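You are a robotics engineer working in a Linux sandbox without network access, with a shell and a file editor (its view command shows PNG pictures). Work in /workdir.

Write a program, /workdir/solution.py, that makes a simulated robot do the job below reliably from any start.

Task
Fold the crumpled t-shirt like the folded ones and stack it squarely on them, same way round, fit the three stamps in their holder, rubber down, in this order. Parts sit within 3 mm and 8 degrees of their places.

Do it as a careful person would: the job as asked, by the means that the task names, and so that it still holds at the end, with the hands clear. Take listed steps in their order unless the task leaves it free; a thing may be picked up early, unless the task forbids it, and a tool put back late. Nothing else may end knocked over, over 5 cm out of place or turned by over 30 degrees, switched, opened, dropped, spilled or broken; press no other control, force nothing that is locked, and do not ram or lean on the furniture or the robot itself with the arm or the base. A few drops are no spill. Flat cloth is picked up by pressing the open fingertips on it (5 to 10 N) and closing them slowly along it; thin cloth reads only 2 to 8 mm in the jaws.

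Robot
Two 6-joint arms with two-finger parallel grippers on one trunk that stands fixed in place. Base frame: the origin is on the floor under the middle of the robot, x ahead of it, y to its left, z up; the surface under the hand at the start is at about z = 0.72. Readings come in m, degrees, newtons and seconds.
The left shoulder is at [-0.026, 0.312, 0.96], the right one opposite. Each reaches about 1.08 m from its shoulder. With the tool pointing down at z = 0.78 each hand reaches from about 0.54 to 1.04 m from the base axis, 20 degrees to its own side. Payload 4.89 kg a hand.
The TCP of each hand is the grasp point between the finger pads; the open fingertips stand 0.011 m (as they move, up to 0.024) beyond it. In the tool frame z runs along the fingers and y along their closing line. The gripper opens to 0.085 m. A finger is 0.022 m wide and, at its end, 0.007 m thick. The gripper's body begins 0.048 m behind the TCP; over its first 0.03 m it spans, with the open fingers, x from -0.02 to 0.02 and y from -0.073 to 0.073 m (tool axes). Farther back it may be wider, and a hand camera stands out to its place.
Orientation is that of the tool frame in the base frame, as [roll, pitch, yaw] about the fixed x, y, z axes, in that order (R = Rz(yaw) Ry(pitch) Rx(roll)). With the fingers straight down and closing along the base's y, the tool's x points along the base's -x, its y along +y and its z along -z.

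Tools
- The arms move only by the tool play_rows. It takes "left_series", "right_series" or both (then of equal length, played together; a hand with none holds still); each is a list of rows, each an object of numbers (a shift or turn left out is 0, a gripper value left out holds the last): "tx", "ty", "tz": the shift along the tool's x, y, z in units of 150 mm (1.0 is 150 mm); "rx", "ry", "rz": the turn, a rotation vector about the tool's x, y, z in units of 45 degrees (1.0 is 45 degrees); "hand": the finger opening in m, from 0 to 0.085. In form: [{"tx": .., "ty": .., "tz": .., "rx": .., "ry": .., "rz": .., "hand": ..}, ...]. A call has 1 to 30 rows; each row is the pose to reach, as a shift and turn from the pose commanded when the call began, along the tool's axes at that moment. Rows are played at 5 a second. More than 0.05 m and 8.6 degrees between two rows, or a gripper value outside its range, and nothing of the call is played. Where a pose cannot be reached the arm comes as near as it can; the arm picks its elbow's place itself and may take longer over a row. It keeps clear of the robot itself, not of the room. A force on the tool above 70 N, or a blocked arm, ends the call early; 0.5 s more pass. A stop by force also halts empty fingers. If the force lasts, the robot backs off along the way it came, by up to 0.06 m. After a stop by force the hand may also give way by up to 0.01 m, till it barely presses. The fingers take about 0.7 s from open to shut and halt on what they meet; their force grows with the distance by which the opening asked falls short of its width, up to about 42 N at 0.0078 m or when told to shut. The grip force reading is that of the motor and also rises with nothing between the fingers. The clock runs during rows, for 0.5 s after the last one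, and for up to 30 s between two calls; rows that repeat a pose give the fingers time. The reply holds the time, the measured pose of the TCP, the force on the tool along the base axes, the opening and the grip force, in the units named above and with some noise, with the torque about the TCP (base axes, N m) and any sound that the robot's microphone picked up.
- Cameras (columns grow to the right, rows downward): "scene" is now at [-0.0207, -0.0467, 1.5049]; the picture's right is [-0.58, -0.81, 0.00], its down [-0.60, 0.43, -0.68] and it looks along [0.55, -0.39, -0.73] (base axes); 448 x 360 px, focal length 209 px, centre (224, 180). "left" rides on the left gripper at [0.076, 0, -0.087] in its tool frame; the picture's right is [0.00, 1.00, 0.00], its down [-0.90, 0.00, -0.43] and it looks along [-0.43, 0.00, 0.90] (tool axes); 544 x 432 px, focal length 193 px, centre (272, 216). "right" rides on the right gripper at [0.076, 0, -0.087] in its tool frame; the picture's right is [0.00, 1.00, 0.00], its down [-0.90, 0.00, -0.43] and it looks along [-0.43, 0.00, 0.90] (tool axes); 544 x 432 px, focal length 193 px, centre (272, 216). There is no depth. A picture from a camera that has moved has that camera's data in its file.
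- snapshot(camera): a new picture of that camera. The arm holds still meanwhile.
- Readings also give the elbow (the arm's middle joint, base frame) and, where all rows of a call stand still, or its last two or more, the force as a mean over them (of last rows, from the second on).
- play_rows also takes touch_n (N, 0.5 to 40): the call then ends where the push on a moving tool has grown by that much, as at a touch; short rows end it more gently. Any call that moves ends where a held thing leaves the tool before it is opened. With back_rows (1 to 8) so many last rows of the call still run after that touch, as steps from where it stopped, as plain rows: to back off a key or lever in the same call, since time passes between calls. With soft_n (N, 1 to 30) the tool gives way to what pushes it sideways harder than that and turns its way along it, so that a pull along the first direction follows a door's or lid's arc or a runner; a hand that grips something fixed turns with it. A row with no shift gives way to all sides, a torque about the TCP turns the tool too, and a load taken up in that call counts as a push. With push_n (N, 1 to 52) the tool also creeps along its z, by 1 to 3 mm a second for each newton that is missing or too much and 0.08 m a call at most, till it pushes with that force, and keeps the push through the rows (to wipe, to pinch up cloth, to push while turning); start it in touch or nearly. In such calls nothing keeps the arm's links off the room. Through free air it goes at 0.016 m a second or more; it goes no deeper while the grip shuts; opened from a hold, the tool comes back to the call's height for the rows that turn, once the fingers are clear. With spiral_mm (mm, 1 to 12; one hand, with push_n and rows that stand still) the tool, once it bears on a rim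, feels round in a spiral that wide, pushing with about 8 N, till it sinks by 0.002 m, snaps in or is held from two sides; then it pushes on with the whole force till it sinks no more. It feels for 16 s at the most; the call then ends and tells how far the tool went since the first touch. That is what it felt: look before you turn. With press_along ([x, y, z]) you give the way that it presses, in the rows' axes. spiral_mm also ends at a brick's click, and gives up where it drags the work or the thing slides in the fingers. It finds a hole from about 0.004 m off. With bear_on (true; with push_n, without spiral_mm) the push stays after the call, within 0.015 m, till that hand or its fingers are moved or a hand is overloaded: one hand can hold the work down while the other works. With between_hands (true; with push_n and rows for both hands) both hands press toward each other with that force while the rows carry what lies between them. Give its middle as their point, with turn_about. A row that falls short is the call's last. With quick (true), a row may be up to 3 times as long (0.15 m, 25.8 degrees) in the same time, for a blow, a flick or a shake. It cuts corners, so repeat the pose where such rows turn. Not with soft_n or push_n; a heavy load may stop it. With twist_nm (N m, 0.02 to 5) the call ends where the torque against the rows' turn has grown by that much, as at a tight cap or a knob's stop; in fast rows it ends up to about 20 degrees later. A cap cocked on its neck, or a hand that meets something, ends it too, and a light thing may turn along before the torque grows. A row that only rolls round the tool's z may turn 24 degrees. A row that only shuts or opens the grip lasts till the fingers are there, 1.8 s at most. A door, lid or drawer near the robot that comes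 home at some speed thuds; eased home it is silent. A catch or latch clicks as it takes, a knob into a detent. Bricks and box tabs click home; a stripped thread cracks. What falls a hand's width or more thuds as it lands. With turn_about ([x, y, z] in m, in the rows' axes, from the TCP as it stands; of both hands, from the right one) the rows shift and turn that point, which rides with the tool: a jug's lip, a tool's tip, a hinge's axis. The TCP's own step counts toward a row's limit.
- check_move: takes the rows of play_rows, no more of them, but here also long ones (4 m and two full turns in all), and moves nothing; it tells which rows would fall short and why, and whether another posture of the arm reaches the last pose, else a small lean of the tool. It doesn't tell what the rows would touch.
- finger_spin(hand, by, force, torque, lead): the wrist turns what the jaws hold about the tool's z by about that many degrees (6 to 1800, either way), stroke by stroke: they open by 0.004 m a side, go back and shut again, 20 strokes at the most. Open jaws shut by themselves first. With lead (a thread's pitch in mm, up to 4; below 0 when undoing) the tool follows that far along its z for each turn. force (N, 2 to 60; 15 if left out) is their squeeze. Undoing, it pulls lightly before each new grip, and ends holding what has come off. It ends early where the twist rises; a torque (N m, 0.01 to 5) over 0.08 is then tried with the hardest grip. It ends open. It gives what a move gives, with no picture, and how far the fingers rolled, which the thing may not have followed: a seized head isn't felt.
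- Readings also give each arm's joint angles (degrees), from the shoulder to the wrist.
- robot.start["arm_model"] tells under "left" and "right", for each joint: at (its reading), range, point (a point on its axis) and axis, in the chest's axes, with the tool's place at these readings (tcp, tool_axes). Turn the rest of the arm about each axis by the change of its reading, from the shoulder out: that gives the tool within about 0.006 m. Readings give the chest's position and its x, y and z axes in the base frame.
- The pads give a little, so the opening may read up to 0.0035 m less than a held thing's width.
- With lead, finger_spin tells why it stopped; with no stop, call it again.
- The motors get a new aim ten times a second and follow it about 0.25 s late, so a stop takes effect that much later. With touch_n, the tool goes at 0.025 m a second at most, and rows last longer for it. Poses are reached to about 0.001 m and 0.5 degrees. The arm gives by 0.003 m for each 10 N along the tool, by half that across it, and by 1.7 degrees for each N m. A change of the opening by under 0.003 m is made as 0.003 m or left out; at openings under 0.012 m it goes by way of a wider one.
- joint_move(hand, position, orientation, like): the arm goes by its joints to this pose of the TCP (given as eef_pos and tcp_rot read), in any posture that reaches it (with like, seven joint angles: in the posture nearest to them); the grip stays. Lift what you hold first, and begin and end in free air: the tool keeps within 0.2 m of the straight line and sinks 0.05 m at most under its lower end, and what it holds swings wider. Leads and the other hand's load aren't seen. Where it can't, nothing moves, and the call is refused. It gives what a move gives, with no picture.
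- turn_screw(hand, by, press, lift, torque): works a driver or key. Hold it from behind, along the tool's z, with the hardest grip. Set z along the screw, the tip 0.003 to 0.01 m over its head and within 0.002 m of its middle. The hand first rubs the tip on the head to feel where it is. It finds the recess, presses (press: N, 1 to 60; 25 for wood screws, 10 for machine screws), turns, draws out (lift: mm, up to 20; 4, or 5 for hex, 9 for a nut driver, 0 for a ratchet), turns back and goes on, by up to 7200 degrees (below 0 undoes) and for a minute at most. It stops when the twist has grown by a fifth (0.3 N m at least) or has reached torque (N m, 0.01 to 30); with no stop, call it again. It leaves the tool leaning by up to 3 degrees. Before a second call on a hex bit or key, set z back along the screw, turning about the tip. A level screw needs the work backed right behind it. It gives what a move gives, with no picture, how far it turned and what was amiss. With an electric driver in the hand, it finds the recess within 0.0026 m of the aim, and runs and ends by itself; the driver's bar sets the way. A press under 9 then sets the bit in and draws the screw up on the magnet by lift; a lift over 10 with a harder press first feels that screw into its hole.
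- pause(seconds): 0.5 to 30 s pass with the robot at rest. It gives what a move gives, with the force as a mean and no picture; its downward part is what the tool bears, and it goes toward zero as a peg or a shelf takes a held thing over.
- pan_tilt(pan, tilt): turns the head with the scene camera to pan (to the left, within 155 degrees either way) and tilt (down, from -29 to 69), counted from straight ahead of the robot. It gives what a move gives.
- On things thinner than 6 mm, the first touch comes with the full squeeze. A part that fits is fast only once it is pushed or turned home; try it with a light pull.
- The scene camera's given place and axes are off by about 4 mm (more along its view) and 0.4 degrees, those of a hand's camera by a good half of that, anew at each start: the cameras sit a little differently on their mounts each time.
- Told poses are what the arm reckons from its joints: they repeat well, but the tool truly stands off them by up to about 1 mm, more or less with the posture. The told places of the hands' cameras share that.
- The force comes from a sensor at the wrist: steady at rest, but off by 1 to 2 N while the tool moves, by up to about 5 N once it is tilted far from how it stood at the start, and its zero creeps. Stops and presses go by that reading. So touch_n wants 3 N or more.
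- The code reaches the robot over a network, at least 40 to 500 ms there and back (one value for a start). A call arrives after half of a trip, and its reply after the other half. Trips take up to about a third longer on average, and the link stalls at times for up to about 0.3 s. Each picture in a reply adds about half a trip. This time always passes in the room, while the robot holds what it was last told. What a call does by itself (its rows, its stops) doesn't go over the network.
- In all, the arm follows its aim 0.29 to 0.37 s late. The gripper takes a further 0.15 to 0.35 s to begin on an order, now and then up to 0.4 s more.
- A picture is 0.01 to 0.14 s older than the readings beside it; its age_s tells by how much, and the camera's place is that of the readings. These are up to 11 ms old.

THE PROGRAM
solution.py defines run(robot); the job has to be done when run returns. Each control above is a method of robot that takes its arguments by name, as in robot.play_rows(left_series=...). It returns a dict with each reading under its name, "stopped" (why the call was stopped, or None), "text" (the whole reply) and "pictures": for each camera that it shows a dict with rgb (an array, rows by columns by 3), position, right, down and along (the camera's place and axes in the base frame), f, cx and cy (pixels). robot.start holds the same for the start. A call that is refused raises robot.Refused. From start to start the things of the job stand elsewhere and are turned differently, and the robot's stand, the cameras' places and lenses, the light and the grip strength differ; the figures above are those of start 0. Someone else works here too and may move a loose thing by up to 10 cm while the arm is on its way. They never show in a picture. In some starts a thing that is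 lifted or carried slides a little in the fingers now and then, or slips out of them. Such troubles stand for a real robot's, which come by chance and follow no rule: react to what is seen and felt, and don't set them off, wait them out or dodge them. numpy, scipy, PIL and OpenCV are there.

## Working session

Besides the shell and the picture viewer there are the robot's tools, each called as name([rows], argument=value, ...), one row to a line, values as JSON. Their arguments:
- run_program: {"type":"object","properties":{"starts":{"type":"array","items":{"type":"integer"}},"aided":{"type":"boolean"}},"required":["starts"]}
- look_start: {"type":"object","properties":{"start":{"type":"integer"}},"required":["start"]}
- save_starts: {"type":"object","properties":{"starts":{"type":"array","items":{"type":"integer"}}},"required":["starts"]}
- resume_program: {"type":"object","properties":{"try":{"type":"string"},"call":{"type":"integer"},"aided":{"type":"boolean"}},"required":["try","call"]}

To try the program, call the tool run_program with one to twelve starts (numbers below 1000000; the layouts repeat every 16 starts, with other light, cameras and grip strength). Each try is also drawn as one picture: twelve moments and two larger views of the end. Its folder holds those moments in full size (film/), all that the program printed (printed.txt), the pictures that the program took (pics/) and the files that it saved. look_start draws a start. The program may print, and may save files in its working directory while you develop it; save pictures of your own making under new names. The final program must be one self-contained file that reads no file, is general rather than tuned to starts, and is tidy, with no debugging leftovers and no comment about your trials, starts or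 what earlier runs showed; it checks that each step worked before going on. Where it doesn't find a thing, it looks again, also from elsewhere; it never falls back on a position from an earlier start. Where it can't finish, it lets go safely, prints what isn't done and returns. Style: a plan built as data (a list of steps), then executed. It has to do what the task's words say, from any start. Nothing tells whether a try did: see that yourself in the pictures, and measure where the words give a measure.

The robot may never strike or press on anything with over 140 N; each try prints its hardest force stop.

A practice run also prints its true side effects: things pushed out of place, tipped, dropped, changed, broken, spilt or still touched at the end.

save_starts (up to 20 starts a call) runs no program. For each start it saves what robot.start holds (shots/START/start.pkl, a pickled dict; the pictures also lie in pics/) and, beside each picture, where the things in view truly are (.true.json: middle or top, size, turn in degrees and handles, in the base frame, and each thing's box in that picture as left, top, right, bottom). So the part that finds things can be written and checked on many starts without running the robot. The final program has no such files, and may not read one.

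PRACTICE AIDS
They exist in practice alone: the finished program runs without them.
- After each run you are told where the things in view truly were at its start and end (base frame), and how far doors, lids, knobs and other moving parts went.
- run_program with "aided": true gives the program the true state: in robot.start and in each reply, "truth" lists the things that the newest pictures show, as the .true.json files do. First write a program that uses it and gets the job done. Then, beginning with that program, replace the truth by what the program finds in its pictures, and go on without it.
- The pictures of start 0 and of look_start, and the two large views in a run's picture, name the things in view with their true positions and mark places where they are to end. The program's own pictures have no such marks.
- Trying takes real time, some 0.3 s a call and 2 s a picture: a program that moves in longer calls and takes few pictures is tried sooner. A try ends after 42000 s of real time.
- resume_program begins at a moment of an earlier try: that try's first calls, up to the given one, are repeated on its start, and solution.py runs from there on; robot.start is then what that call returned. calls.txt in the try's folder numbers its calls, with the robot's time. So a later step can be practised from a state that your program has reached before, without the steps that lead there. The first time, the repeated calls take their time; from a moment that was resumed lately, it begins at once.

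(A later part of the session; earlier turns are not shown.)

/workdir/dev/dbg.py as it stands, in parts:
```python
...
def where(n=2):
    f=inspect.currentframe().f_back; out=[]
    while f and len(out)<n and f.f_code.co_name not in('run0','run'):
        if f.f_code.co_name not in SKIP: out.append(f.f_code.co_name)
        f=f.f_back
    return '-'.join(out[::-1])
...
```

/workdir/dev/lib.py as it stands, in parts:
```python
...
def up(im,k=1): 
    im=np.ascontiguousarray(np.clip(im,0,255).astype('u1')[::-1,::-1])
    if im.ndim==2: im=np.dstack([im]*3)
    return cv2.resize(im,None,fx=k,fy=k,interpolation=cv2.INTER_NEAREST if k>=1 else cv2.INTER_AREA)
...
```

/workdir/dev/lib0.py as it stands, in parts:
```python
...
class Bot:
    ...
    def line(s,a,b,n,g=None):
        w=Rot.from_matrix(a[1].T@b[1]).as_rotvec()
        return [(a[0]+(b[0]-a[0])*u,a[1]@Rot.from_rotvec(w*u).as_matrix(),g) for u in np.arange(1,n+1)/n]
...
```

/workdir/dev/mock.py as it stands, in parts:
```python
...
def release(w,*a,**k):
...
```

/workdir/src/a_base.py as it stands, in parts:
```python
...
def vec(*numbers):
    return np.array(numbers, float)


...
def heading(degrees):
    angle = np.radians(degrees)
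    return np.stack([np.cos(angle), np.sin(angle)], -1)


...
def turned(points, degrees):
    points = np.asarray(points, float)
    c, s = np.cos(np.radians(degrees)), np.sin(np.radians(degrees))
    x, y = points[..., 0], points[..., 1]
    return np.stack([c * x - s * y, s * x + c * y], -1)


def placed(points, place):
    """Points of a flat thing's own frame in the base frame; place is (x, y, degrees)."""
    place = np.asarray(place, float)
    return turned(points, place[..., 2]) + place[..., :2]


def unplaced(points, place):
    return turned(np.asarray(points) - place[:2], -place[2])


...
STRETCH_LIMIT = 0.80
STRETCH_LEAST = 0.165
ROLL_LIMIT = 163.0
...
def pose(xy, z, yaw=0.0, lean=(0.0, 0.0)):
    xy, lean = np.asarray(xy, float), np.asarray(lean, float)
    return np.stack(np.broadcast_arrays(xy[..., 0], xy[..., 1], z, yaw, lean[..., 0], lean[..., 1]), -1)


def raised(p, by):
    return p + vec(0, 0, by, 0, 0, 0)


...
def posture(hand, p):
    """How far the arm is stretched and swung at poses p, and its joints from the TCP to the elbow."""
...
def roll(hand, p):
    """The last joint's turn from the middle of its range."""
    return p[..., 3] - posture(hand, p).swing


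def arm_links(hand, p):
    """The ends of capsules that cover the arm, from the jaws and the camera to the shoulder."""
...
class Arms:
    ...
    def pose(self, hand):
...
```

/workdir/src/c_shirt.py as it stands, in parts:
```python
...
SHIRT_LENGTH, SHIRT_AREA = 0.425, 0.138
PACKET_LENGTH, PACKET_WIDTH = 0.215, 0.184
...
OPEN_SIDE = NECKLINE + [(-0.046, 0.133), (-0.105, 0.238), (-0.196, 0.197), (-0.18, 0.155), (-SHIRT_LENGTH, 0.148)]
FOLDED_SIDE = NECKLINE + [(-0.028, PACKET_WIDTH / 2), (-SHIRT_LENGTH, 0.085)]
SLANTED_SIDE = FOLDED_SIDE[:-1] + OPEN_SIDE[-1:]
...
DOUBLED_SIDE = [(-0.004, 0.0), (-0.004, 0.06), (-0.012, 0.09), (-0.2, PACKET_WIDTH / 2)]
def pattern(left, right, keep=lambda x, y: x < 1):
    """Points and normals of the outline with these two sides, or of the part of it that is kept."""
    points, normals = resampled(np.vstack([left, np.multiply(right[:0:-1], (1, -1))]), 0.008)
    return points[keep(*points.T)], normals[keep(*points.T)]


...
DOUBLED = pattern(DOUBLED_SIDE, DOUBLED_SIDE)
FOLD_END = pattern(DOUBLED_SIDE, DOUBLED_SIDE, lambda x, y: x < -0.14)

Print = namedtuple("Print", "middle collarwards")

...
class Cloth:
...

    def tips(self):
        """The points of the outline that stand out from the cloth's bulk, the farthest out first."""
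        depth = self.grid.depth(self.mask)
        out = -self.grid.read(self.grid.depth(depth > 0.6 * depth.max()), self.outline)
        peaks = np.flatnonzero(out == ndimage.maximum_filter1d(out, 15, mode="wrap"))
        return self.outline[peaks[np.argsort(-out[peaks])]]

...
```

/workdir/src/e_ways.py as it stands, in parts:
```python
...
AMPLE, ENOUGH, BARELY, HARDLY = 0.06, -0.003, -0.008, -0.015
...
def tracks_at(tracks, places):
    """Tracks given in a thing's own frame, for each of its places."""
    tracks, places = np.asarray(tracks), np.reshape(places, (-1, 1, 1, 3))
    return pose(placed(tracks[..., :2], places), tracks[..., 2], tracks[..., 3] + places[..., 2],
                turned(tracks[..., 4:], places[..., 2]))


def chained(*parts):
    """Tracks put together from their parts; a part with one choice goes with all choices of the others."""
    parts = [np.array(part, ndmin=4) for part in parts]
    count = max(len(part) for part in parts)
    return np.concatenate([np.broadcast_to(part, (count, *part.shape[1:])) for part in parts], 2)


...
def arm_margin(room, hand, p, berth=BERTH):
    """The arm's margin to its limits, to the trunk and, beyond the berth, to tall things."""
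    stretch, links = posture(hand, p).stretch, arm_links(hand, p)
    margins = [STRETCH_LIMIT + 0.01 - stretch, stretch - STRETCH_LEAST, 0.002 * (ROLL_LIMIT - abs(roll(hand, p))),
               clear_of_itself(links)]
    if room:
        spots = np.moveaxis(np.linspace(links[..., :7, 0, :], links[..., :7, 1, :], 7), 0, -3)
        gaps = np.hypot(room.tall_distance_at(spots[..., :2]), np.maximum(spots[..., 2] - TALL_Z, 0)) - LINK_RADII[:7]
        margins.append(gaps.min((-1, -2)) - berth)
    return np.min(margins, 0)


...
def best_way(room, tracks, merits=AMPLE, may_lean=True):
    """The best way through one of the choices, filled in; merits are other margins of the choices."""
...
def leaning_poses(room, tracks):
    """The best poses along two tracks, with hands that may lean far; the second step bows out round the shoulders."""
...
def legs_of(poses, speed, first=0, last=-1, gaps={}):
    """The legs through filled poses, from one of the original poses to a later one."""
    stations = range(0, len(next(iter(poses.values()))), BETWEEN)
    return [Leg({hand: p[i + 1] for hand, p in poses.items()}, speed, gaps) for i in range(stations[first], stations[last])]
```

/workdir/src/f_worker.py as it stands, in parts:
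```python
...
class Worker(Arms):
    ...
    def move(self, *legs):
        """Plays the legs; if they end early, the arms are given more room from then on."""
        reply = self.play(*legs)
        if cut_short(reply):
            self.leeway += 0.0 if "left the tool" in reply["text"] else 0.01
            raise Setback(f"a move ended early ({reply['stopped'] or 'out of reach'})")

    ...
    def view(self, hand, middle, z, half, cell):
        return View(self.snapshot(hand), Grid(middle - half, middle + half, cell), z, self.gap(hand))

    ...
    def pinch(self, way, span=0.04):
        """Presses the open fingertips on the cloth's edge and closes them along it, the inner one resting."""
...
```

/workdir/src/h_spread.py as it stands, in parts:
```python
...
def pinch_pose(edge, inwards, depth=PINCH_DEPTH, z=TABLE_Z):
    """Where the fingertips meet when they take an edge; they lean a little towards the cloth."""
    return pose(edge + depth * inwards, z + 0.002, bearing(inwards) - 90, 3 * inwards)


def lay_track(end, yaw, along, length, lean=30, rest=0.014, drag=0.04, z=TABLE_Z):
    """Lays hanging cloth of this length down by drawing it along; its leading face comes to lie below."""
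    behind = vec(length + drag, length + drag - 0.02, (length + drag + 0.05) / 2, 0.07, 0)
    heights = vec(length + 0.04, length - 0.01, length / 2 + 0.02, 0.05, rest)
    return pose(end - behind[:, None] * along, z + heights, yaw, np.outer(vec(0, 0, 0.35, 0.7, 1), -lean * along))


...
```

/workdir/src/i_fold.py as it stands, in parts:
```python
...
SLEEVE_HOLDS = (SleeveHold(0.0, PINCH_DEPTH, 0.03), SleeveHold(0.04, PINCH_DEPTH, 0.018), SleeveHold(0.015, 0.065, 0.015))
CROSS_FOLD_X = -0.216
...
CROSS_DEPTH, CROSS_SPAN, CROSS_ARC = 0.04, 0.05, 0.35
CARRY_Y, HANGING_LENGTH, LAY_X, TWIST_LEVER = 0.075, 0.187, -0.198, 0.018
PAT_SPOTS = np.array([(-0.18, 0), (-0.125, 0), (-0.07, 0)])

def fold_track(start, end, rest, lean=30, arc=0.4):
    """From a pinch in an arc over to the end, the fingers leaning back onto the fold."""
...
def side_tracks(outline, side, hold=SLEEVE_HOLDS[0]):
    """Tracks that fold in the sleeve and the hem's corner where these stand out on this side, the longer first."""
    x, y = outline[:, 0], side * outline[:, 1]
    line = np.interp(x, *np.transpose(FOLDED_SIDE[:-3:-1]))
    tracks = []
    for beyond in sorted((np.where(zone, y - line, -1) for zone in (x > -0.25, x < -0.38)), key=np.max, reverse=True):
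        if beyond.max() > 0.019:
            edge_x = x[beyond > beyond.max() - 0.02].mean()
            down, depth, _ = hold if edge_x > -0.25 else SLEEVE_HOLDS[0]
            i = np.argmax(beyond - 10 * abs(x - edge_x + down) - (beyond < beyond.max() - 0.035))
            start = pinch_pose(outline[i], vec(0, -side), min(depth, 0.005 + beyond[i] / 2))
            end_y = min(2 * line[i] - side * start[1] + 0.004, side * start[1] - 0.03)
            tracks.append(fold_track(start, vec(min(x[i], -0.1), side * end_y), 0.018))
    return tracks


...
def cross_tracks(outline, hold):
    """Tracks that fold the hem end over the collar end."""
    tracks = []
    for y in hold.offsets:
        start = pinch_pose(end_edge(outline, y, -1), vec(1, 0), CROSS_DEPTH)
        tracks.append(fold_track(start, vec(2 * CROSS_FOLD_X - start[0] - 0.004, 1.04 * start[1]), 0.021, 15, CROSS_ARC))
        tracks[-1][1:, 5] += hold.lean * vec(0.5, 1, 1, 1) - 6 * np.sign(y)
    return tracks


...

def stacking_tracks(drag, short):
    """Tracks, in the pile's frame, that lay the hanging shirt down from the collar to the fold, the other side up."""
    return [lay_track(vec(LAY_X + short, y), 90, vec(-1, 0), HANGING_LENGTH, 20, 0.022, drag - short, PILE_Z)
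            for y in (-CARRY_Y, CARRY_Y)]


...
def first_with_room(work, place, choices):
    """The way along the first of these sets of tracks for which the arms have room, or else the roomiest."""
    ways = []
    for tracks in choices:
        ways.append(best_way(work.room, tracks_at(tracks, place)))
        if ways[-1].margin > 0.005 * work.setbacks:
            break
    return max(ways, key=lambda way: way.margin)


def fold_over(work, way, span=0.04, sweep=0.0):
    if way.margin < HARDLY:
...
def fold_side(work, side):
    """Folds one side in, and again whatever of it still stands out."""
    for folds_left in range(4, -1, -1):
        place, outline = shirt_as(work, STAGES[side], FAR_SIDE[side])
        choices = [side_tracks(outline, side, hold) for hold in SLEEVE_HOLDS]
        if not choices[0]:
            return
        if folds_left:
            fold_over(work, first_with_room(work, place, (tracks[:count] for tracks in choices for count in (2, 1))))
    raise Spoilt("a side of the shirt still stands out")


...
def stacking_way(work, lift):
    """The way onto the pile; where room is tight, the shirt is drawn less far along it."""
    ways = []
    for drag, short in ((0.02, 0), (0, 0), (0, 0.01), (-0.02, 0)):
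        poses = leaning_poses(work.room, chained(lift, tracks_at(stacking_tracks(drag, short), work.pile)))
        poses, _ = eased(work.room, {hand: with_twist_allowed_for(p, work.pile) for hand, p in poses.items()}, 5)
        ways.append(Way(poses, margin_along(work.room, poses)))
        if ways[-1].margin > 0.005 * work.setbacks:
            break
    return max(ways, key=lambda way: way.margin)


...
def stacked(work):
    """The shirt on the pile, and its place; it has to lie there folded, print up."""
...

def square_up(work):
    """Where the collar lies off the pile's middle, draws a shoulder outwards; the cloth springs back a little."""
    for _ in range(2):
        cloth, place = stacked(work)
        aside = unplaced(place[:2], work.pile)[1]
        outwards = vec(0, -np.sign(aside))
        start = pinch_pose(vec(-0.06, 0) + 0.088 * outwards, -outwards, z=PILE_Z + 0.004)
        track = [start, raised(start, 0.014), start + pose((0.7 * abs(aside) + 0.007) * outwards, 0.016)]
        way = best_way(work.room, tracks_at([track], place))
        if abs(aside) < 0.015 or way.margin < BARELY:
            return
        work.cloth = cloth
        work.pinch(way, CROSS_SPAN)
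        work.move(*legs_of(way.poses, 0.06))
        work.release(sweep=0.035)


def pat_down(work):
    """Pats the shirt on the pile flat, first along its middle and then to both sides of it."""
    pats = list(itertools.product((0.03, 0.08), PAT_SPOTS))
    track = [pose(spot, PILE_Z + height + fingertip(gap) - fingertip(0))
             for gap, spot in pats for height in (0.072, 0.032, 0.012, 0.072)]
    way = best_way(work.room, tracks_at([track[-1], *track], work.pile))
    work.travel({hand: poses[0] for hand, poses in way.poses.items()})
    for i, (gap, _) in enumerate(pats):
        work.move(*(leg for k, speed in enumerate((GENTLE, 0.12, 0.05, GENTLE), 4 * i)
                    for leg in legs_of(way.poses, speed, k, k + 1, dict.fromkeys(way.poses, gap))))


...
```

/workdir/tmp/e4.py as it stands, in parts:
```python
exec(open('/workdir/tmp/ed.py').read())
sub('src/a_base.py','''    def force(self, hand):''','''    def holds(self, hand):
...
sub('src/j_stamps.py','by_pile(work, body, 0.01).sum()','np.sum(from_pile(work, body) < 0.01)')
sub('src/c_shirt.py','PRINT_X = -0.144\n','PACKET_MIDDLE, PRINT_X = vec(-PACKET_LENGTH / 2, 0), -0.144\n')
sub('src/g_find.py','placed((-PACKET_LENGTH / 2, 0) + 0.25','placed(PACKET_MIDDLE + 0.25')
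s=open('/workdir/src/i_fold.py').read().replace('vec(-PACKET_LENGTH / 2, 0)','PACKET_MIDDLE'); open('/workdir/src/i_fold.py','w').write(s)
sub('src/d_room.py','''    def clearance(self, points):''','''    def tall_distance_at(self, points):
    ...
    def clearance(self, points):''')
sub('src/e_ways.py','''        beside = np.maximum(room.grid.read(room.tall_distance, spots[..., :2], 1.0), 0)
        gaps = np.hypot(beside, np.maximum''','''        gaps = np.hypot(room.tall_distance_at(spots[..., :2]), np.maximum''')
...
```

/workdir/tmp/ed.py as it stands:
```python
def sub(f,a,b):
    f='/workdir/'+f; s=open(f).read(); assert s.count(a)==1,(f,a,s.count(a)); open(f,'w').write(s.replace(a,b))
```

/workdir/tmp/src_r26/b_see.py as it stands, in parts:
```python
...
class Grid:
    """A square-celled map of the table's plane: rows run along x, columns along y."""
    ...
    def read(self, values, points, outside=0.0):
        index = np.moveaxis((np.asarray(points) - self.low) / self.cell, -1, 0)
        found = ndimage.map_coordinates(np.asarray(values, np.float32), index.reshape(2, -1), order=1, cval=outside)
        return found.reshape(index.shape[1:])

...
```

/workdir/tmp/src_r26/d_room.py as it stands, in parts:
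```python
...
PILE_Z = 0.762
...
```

```bash
cd /workdir; cp -r src tmp/src27; cat > tmp/e1.py <<'EOF'
exec(open('/workdir/tmp/ed.py').read())
sub('src/c_shirt.py','(-SHIRT_LENGTH, 0.085)]','(-SHIRT_LENGTH, 0.079)]')
sub('src/c_shirt.py','''FOLD_END = pattern(DOUBLED_SIDE, DOUBLED_SIDE, lambda x, y: x < -0.14)
''','''FOLD_END = pattern(DOUBLED_SIDE, DOUBLED_SIDE, lambda x, y: x < -0.14)
COLLAR_SEAM = heading(np.arange(105, 256, 6)) * (0.046, 0.056) - (0.008, 0)
''')
sub('src/c_shirt.py','''    def tips(self):''','''    def collar_aside(self, place):
        """How far to the left of a place the collar's seam shows, as a dark line."""
        fine, coarse = (cv2.GaussianBlur(self.view.light, (0, 0), size / self.grid.cell) for size in (0.001, 0.003))
        lines = np.clip(coarse - fine, -0.015, 0.015) * (self.grid.depth(self.mask) > 0.004)
        shifts = Grid((-0.036, -0.046), (0.021, 0.047), 0.002).points.reshape(-1, 1, 2)
        darkness = [self.grid.read(lines, placed(turned(COLLAR_SEAM, turn) + shifts, place)).mean(-1) for turn in (-8, 0, 8)]
        return shifts[np.max(darkness, 0).argmax(), 0, 1]

    def tips(self):''')
sub('src/e_ways.py','''    stretch, links = posture(hand, p).stretch, arm_links(hand, p)
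    margins = [STRETCH_LIMIT + 0.01 - stretch, stretch - STRETCH_LEAST, 0.002 * (ROLL_LIMIT - abs(roll(hand, p))),
''','''    stretch, links = posture(hand, p).stretch, arm_links(hand, p)
    spare = STRETCH_LIMIT + 0.01 - stretch
    margins = [np.minimum(spare, 2 * spare), stretch - STRETCH_LEAST, 0.002 * (ROLL_LIMIT - abs(roll(hand, p))),
''')
sub('src/i_fold.py','0.075, 0.187, -0.198, 0.018','0.078, 0.187, -0.192, 0.018')
sub('src/i_fold.py','''        tracks.append(fold_track(start, vec(2 * CROSS_FOLD_X - start[0] - 0.004, 1.04 * start[1]), 0.021, 15, CROSS_ARC))
''','''        end = vec(2 * CROSS_FOLD_X - start[0] - 0.004, 1.04 * start[1] + 0.004)
        tracks.append(fold_track(start, end, 0.021, 15, CROSS_ARC))
''')
sub('src/i_fold.py','''def stacking_tracks(drag, short):
    """Tracks, in the pile's frame, that lay the hanging shirt down from the collar to the fold, the other side up."""
    return [lay_track(vec(LAY_X + short, y), 90, vec(-1, 0), HANGING_LENGTH, 20, 0.022, drag - short, PILE_Z)
''','''def stacking_tracks(drag, aside):
    """Tracks, in the pile's frame, that lay the hanging shirt down from the collar to the fold, the other side up."""
    return [lay_track(vec(LAY_X, y + aside), 90, vec(-1, 0), HANGING_LENGTH, 20, 0.022, drag, PILE_Z)
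''')
sub('src/i_fold.py','''    """The way onto the pile; where room is tight, the shirt is drawn less far along it."""
    ways = []
    for drag, short in ((0.02, 0), (0, 0), (0, 0.01), (-0.02, 0)):
        poses = leaning_poses(work.room, chained(lift, tracks_at(stacking_tracks(drag, short), work.pile)))
''','''    """The way onto the pile; where room is tight, it keeps nearer to the robot's middle and is a little shorter."""
    ways, inwards = [], np.sign(unplaced(vec(0.5, 0), work.pile)[1])
    for drag, aside in LAY_CHOICES:
        poses = leaning_poses(work.room, chained(lift, tracks_at(stacking_tracks(drag, aside * inwards), work.pile)))
''')
sub('src/i_fold.py','''PAT_SPOTS =''','''LAY_CHOICES = ((0.02, 0), (0.02, 0.006), (0.02, 0.012), (0.01, 0.012), (0, 0.012), (0, 0.018), (-0.02, 0.018))
PAT_SPOTS =''')
sub('src/i_fold.py','''    for beyond in sorted((np.where(zone, y - line, -1) for zone in (x > -0.25, x < -0.38)), key=np.max, reverse=True):
        if beyond.max() > 0.019:
            edge_x = x[beyond > beyond.max() - 0.02].mean()
            down, depth, _ = hold if edge_x > -0.25 else SLEEVE_HOLDS[0]
''','''    for beyond in sorted((np.where(zone, y - line, -1) for zone in (x > -0.25, x < -0.34)), key=np.max, reverse=True):
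        if beyond.max() > 0.019:
            edge_x, (down, depth, _) = x[beyond > beyond.max() - 0.02].mean(), hold
            if edge_x < -0.25:
                edge_x, (down, depth, _) = max(x[np.argmax(beyond - 0.3 * x)], -0.403), SLEEVE_HOLDS[0]
''')
sub('src/i_fold.py','''        if ways[-1].margin > 0.005 * work.setbacks:
            break
    return max(ways, key=lambda way: way.margin)


def fold_over''','''        if ways[-1].margin > ENOUGH + 0.007 * work.setbacks:
            break
    return max(ways, key=lambda way: min(way.margin, 0) + 0.006 * len(way.poses) * (way.margin > BARELY))


def fold_over''')
sub('src/i_fold.py','(tracks[:count] for tracks in choices for count in (2, 1))','(tracks[:count] for count in (2, 1) for tracks in choices)')
s=open('/workdir/src/i_fold.py').read()
a=s.index('def square_up'); b=s.index('def pat_down')
s=s[:a]+'''def square_up(work):
    """Where the collar lies off the pile's middle, draws a shoulder outwards; the cloth springs back a little."""
    for allowed in (0.016, 0.021):
        cloth, _ = stacked(work)
        aside = cloth.collar_aside(work.pile)
        outwards, outline = vec(0, -np.sign(aside)), unplaced(cloth.outline, work.pile)
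        overhang = (outline[abs(outline[:, 0] + 0.06) < 0.02] @ outwards).max() - PACKET_WIDTH / 2
        if abs(aside) < allowed or overhang > 0.008:
            return
        start = pinch_pose(vec(-0.065, aside) + 0.088 * outwards, -outwards, z=PILE_Z + 0.004)
        track = [start, raised(start, 0.014), start + pose((0.7 * abs(aside) + 0.007) * outwards, 0.016)]
        way = best_way(work.room, tracks_at([track], work.pile))
        if way.margin > BARELY:
            work.cloth = cloth
            work.pinch(way, CROSS_SPAN)
            work.move(*legs_of(way.poses, 0.06))
            work.release(sweep=0.035)


'''+s[b:]
open('/workdir/src/i_fold.py','w').write(s)
EOF
python tmp/e1.py && ALL=1 N=6 python dev/flat.py 20:48 20:50 20:53 20:62 21:38 21:63 | cut -c1-150; grep -c by_combing runs/02[0-7]*/log.txt | grep -v ':0'
```

```text
020_start48 56 len [0.425 0.426 0.427 0.429] bend 0.008 cre 0.003 0.114 true hem [0.417 0.425] smooth False
020_start48 60 len [0.425 0.426 0.428 0.431] bend 0.008 cre 0.004 0.117 true hem [0.416 0.427] smooth True
020_start50 47 len [0.421 0.42  0.421 0.42 ] bend 0.007 cre 0.000 0.060 true hem [0.428 0.433] smooth True
020_start50 51 len [0.424 0.422 0.417 0.415] bend 0.006 cre 0.065 0.013 true hem [0.427 0.424] smooth False
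020_start50 55 len [0.426 0.427 0.428 0.427] bend 0.008 cre 0.000 0.000 true hem [0.426 0.432] smooth True
020_start53 47 len [0.431 0.432 0.435 0.437] bend 0.010 cre 0.011 0.048 true hem [0.417 0.413] smooth False
020_start53 51 len [0.431 0.433 0.436 0.438] bend 0.011 cre 0.004 0.070 true hem [0.417 0.414] smooth True
020_start62 154 len [0.413 0.416 0.419 0.423] bend 0.012 cre 0.007 0.000 true hem [0.415 0.425] smooth True
020_start62 158 len [0.412 0.415 0.41  0.412] bend 0.015 cre 0.019 0.026 true hem [0.411 0.414] smooth True
020_start62 162 len [0.421 0.425 0.43  0.43 ] bend 0.010 cre 0.000 0.000 true hem [0.418 0.434] smooth True
020_start62 171 len [0.419 0.422 0.427 0.429] bend 0.011 cre 0.000 0.004 true hem [0.412 0.431] smooth False
020_start62 175 len [0.418 0.418 0.42  0.419] bend 0.008 cre 0.016 0.000 true hem [0.407 0.415] smooth True
020_start62 179 len [0.423 0.425 0.429 0.431] bend 0.011 cre 0.000 0.000 true hem [0.412 0.432] smooth False
020_start62 188 len [0.418 0.42  0.427 0.428] bend 0.009 cre 0.000 0.012 true hem [0.411 0.434] smooth True
020_start62 192 len [0.42  0.421 0.422 0.422] bend 0.008 cre 0.030 0.000 true hem [0.407 0.426] smooth True
021_start38 121 len [0.423 0.424 0.422 0.42 ] bend 0.006 cre 0.099 0.249 true hem [0.408 0.412] smooth False
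021_start38 125 len [0.421 0.422 0.42  0.42 ] bend 0.005 cre 0.086 0.255 true hem [0.405 0.411] smooth False
021_start63 117 len [0.416 0.419 0.421 0.422] bend 0.005 cre 0.056 0.071 true hem [0.397 0.401] smooth False
021_start63 126 len [0.43  0.431 0.432 0.431] bend 0.012 cre 0.059 0.120 true hem [0.417 0.423] smooth False
021_start63 135 len [0.423 0.418 0.42  0.423] bend 0.004 cre 0.020 0.079 true hem [0.426 0.427] smooth True
runs/020_start48/log.txt:3
runs/020_start50/log.txt:7
runs/020_start53/log.txt:3
runs/020_start62/log.txt:19
runs/021_start38/log.txt:3
runs/021_start63/log.txt:1
runs/022_start70/log.txt:3
runs/022_start73/log.txt:3
runs/026_start84/log.txt:3
runs/026_start86/log.txt:3
runs/027_start102/log.txt:9
runs/027_start92/log.txt:6
```

```bash
cd /workdir; ALL=1 N=6 python dev/flat.py 22 26 27 | cut -c1-150
```

```text
022_start64 47 len [0.434 0.435 0.436 0.434] bend 0.014 cre 0.001 0.008 true hem [0.422 0.426] smooth True
022_start65 47 len [0.426 0.427 0.428 0.427] bend 0.007 cre 0.015 0.220 true hem [0.418 0.429] smooth True
022_start67 47 len [0.432 0.435 0.436 0.435] bend 0.012 cre 0.001 0.000 true hem [0.424 0.434] smooth True
022_start70 124 len [0.43  0.43  0.429 0.428] bend 0.006 cre 0.011 0.015 true hem [0.415 0.424] smooth False
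022_start70 128 len [0.428 0.429 0.429 0.428] bend 0.005 cre 0.004 0.017 true hem [0.412 0.422] smooth True
022_start73 132 len [0.429 0.432 0.434 0.436] bend 0.008 cre 0.013 0.067 true hem [0.41  0.418] smooth False
022_start73 141 len [0.435 0.436 0.433 0.427] bend 0.008 cre 0.032 0.280 true hem [0.43  0.426] smooth False
022_start73 150 len [0.432 0.433 0.432 0.429] bend 0.010 cre 0.023 0.280 true hem [0.428 0.427] smooth False
022_start78 85 len [0.431 0.433 0.434 0.432] bend 0.007 cre 0.010 0.036 true hem [0.422 0.434] smooth True
026_start82 85 len [0.422 0.423 0.422 0.42 ] bend 0.007 cre 0.012 0.212 true hem [0.422 0.424] smooth True
026_start84 47 len [0.436 0.438 0.438 0.44 ] bend 0.011 cre 0.015 0.019 true hem [0.423 0.437] smooth False
026_start84 51 len [0.431 0.434 0.436 0.437] bend 0.011 cre 0.004 0.013 true hem [0.418 0.433] smooth True
026_start86 99 len [0.43  0.431 0.434 0.433] bend 0.007 cre 0.056 0.422 true hem [0.39  0.414] smooth False
026_start86 103 len [0.428 0.428 0.432 0.431] bend 0.007 cre 0.045 0.382 true hem [0.387 0.412] smooth True
026_start88 47 len [0.425 0.426 0.427 0.427] bend 0.006 cre 0.019 0.080 true hem [0.409 0.422] smooth True
026_start89 99 len [0.429 0.43  0.429 0.428] bend 0.008 cre 0.022 0.166 true hem [0.42  0.428] smooth True
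026_start89 108 len [0.423 0.423 0.425 0.425] bend 0.007 cre 0.033 0.043 true hem [0.42  0.424] smooth True
026_start89 135 len [0.427 0.429 0.43  0.429] bend 0.007 cre 0.017 0.010 true hem [0.423 0.428] smooth True
026_start89 144 len [0.423 0.424 0.422 0.423] bend 0.007 cre 0.043 0.004 true hem [0.419 0.424] smooth True
026_start90 85 len [0.432 0.437 0.438 0.436] bend 0.008 cre 0.007 0.010 true hem [0.429 0.438] smooth True
27_start102 136 len [0.43  0.429 0.429 0.428] bend 0.005 cre 0.045 0.102 true hem [0.402 0.421] smooth False
27_start102 149 len [0.432 0.432 0.432 0.432] bend 0.006 cre 0.017 0.061 true hem [0.407 0.433] smooth False
27_start102 162 len [0.424 0.42  0.418 0.422] bend 0.004 cre 0.012 0.119 true hem [0.404 0.426] smooth False
27_start102 166 len [0.42  0.418 0.414 0.417] bend 0.006 cre 0.007 0.120 true hem [0.405 0.423] smooth True
27_start105 108 len [0.432 0.434 0.433 0.434] bend 0.011 cre 0.016 0.055 true hem [0.41  0.428] smooth True
27_start105 117 len [0.431 0.431 0.431 0.428] bend 0.010 cre 0.007 0.021 true hem [0.43 0.43] smooth True
27_start105 126 len [0.432 0.432 0.43  0.43 ] bend 0.009 cre 0.018 0.106 true hem [0.43  0.432] smooth True
027_start87 47 len [0.426 0.428 0.43  0.43 ] bend 0.007 cre 0.004 0.000 true hem [0.422 0.432] smooth True
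027_start92 47 len [0.427 0.429 0.433 0.434] bend 0.007 cre 0.028 0.062 true hem [0.411 0.416] smooth False
027_start92 51 len [0.425 0.425 0.424 0.424] bend 0.004 cre 0.021 0.068 true hem [0.412 0.417] smooth False
027_start92 55 len [0.425 0.426 0.425 0.426] bend 0.004 cre 0.019 0.082 true hem [0.411 0.419] smooth True
027_start93 99 len [0.425 0.429 0.43  0.426] bend 0.008 cre 0.028 0.065 true hem [0.426 0.433] smooth True
027_start95 85 len [0.426 0.431 0.431 0.427] bend 0.008 cre 0.006 0.052 true hem [0.426 0.435] smooth True
```

View /workdir/tmp/a.png

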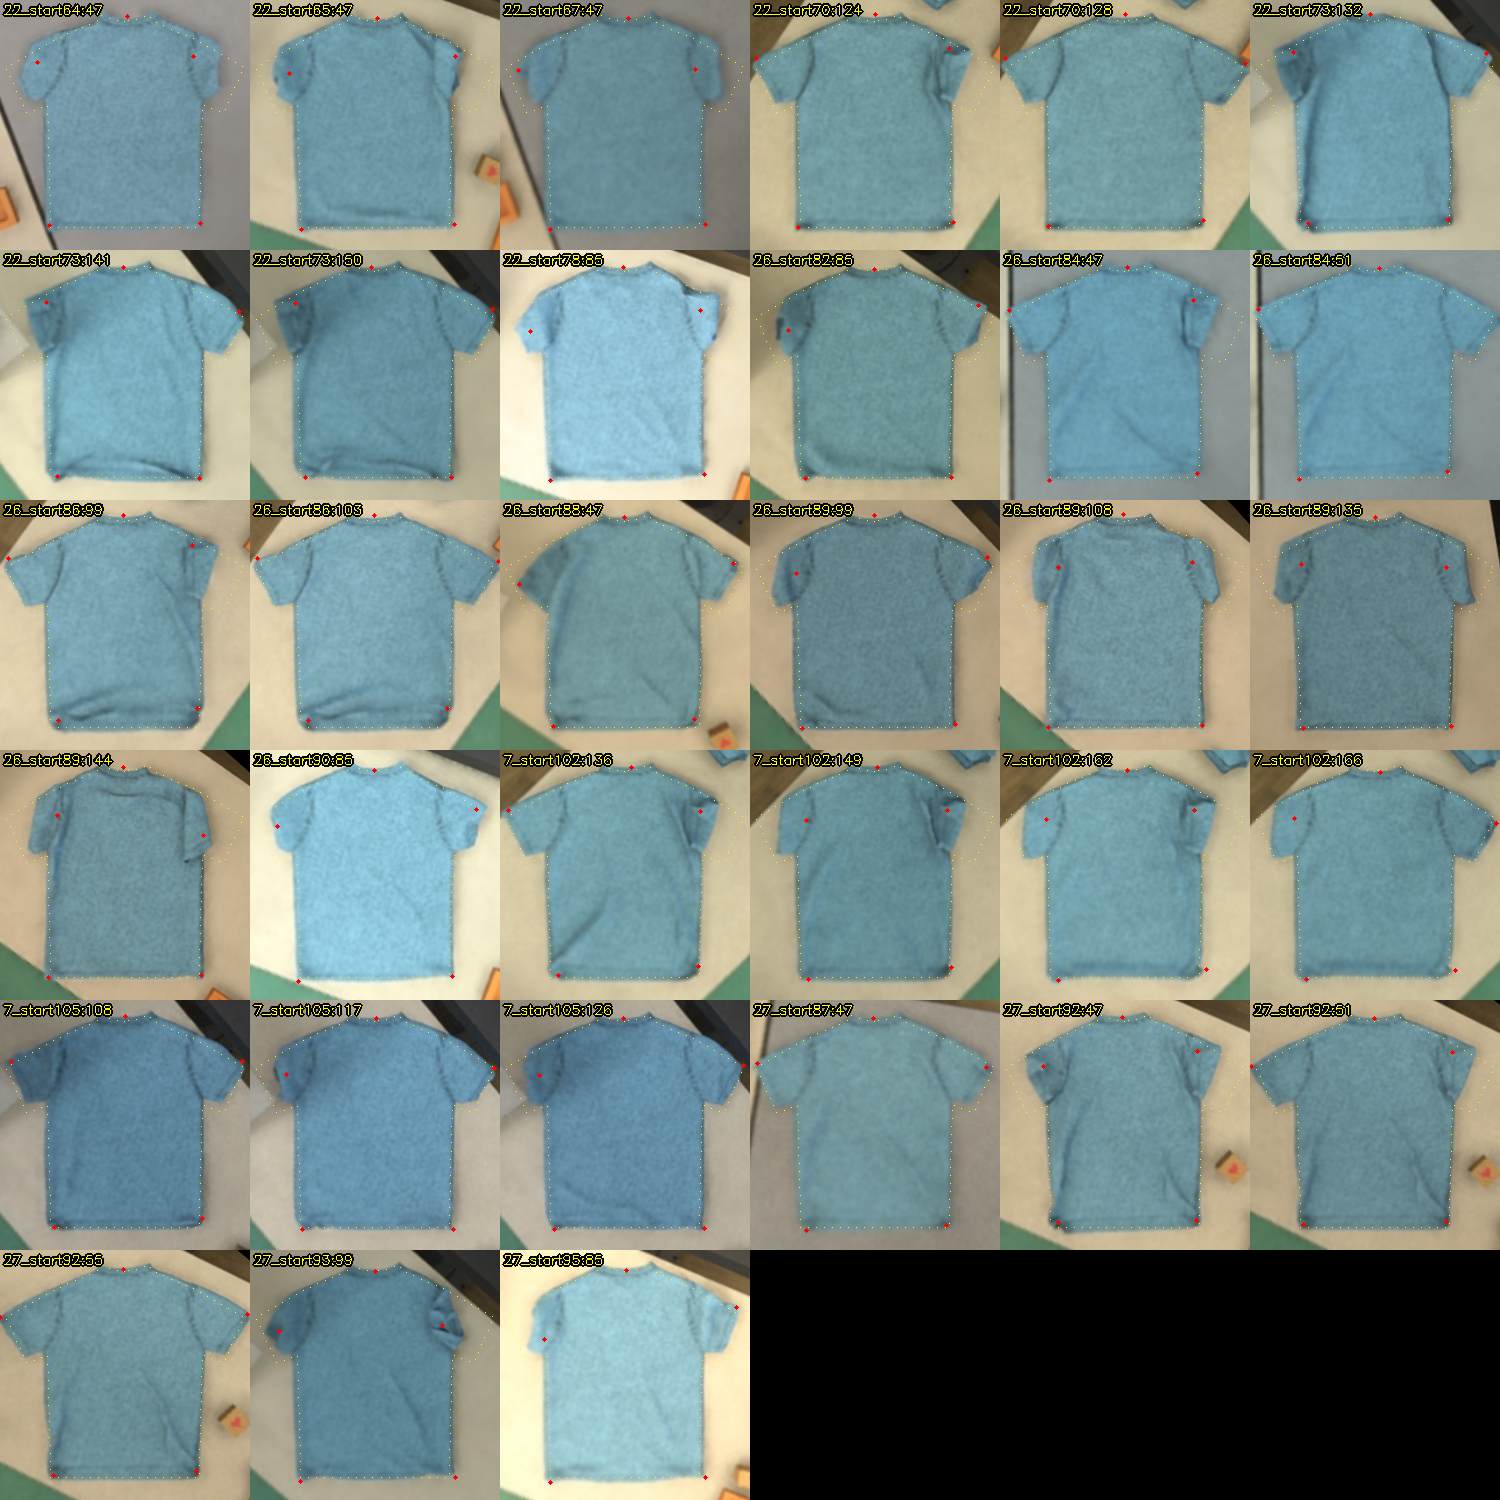

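```bash
cd /workdir; sed -e "s|^        print(d\[-11:\],n,'len'.*|        print(d[-11:],n,[sl(c,fit.place,s) for s in (1,-1)],doubled_sides(c,fit.place))|" -e "s|^ims=\[\]|def sl(c,place,side):\n    own=unplaced(c.grid.points,place)*(1,side); fine,coarse=(cv2.GaussianBlur(c.view.light,(0,0),s/c.grid.cell) for s in (.002,.005))\n    z=(abs(own[...,0]+.115)<.065)\&(own[...,1]>.145)\&(c.grid.depth(c.mask)>.012); o=unplaced(c.outline,place)*(1,side)\n    return '%.3f %.2f'%(o[:,1].max(),np.mean(abs(fine-coarse)[z]>.03))\nims=[]|" dev/flat.py > tmp/flat2.py; ALL=1 N=6 python tmp/flat2.py 20 21 22 26 27 | cut -c1-150
```

```text
020_start48 56 ['0.238 0.01', '0.196 0.10'] [-1]
020_start48 60 ['0.241 0.02', '0.249 0.01'] []
020_start50 47 ['0.199 0.05', '0.204 0.03'] []
020_start50 51 ['0.204 0.12', '0.204 0.00'] []
020_start50 55 ['0.217 0.04', '0.211 0.03'] []
020_start53 47 ['0.241 0.08', '0.195 0.16'] [-1]
020_start53 51 ['0.249 0.06', '0.246 0.04'] []
020_start54 101 ['0.240 0.04', '0.228 0.01'] []
020_start57 99 ['0.215 0.03', '0.222 0.01'] []
020_start62 154 ['0.171 0.04', '0.161 0.08'] []
020_start62 158 ['0.181 0.02', '0.163 0.07'] []
020_start62 162 ['0.183 0.01', '0.226 0.01'] []
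020_start62 171 ['0.194 0.02', '0.190 0.01'] [-1]
020_start62 175 ['0.196 0.03', '0.192 0.00'] []
020_start62 179 ['0.229 0.01', '0.197 0.02'] [-1]
020_start62 188 ['0.202 0.01', '0.189 0.01'] []
020_start62 192 ['0.212 0.01', '0.192 0.00'] []
021_start38 121 ['0.244 0.03', '0.192 0.12'] [-1]
021_start38 125 ['0.246 0.04', '0.236 0.01'] []
021_start46 96 ['0.224 0.01', '0.169 0.38'] []
021_start46 104 ['0.234 0.01', '0.167 0.47'] []
021_start46 112 ['0.223 0.01', '0.167 0.60'] []
021_start46 121 ['0.183 0.01', '0.200 0.26'] []
021_start46 130 ['0.188 0.00', '0.195 0.23'] []
021_start51 47 ['0.223 0.03', '0.235 0.01'] []
021_start55 47 ['0.219 0.06', '0.201 0.03'] []
021_start56 47 ['0.228 0.14', '0.191 0.31'] [-1]
021_start63 117 ['0.235 0.00', '0.189 0.14'] [-1]
021_start63 126 ['0.197 0.01', '0.157 nan'] []
021_start63 135 ['0.203 0.01', '0.183 0.00'] []
022_start64 47 ['0.211 0.03', '0.194 0.03'] []
022_start65 47 ['0.201 0.03', '0.174 0.13'] []
022_start67 47 ['0.213 0.04', '0.199 0.01'] []
022_start70 124 ['0.241 0.04', '0.192 0.34'] [-1]
022_start70 128 ['0.243 0.05', '0.246 0.04'] []
022_start73 132 ['0.199 0.26', '0.235 0.03'] [1]
022_start73 141 ['0.195 0.19', '0.238 0.06'] [1]
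022_start73 150 ['0.198 0.24', '0.240 0.05'] [1]
022_start78 85 ['0.215 0.07', '0.190 0.05'] []
026_start82 85 ['0.193 0.14', '0.222 0.05'] []
026_start84 47 ['0.235 0.02', '0.193 0.12'] [-1]
026_start84 51 ['0.239 0.04', '0.257 0.02'] []
026_start86 99 ['0.236 0.05', '0.186 0.10'] [-1]
026_start86 103 ['0.239 0.06', '0.247 0.03'] []
026_start88 47 ['0.206 0.03', '0.223 0.12'] []
026_start89 99 ['0.201 0.20', '0.231 0.06'] []
026_start89 108 ['0.182 0.11', '0.189 0.16'] []
026_start89 135 ['0.197 0.15', '0.198 0.05'] []
026_start89 144 ['0.189 0.05', '0.172 0.07'] []
026_start90 85 ['0.207 0.02', '0.224 0.03'] []
27_start102 136 ['0.242 0.01', '0.186 0.33'] [-1]
27_start102 149 ['0.192 0.03', '0.180 0.39'] [-1]
27_start102 162 ['0.202 0.01', '0.181 0.22'] [-1]
27_start102 166 ['0.205 0.01', '0.240 0.04'] []
27_start105 108 ['0.236 0.08', '0.239 0.12'] []
27_start105 117 ['0.200 0.06', '0.241 0.09'] []
27_start105 126 ['0.202 0.06', '0.235 0.09'] []
027_start87 47 ['0.235 0.01', '0.233 0.03'] []
027_start92 47 ['0.193 0.25', '0.191 0.16'] [1, -1]
027_start92 51 ['0.244 0.03', '0.201 0.21'] [-1]
027_start92 55 ['0.246 0.03', '0.248 0.03'] []
027_start93 99 ['0.216 0.06', '0.177 0.54'] []
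027_start95 85 ['0.187 0.05', '0.226 0.04'] []
numpy/_core/fromnumeric.py:3860: RuntimeWarning: Mean of empty slice.
  return _methods._mean(a, axis=axis, dtype=dtype,
numpy/_core/_methods.py:144: RuntimeWarning: invalid value encountered in scalar divide
  ret = ret.dtype.type(ret / rcount)
```

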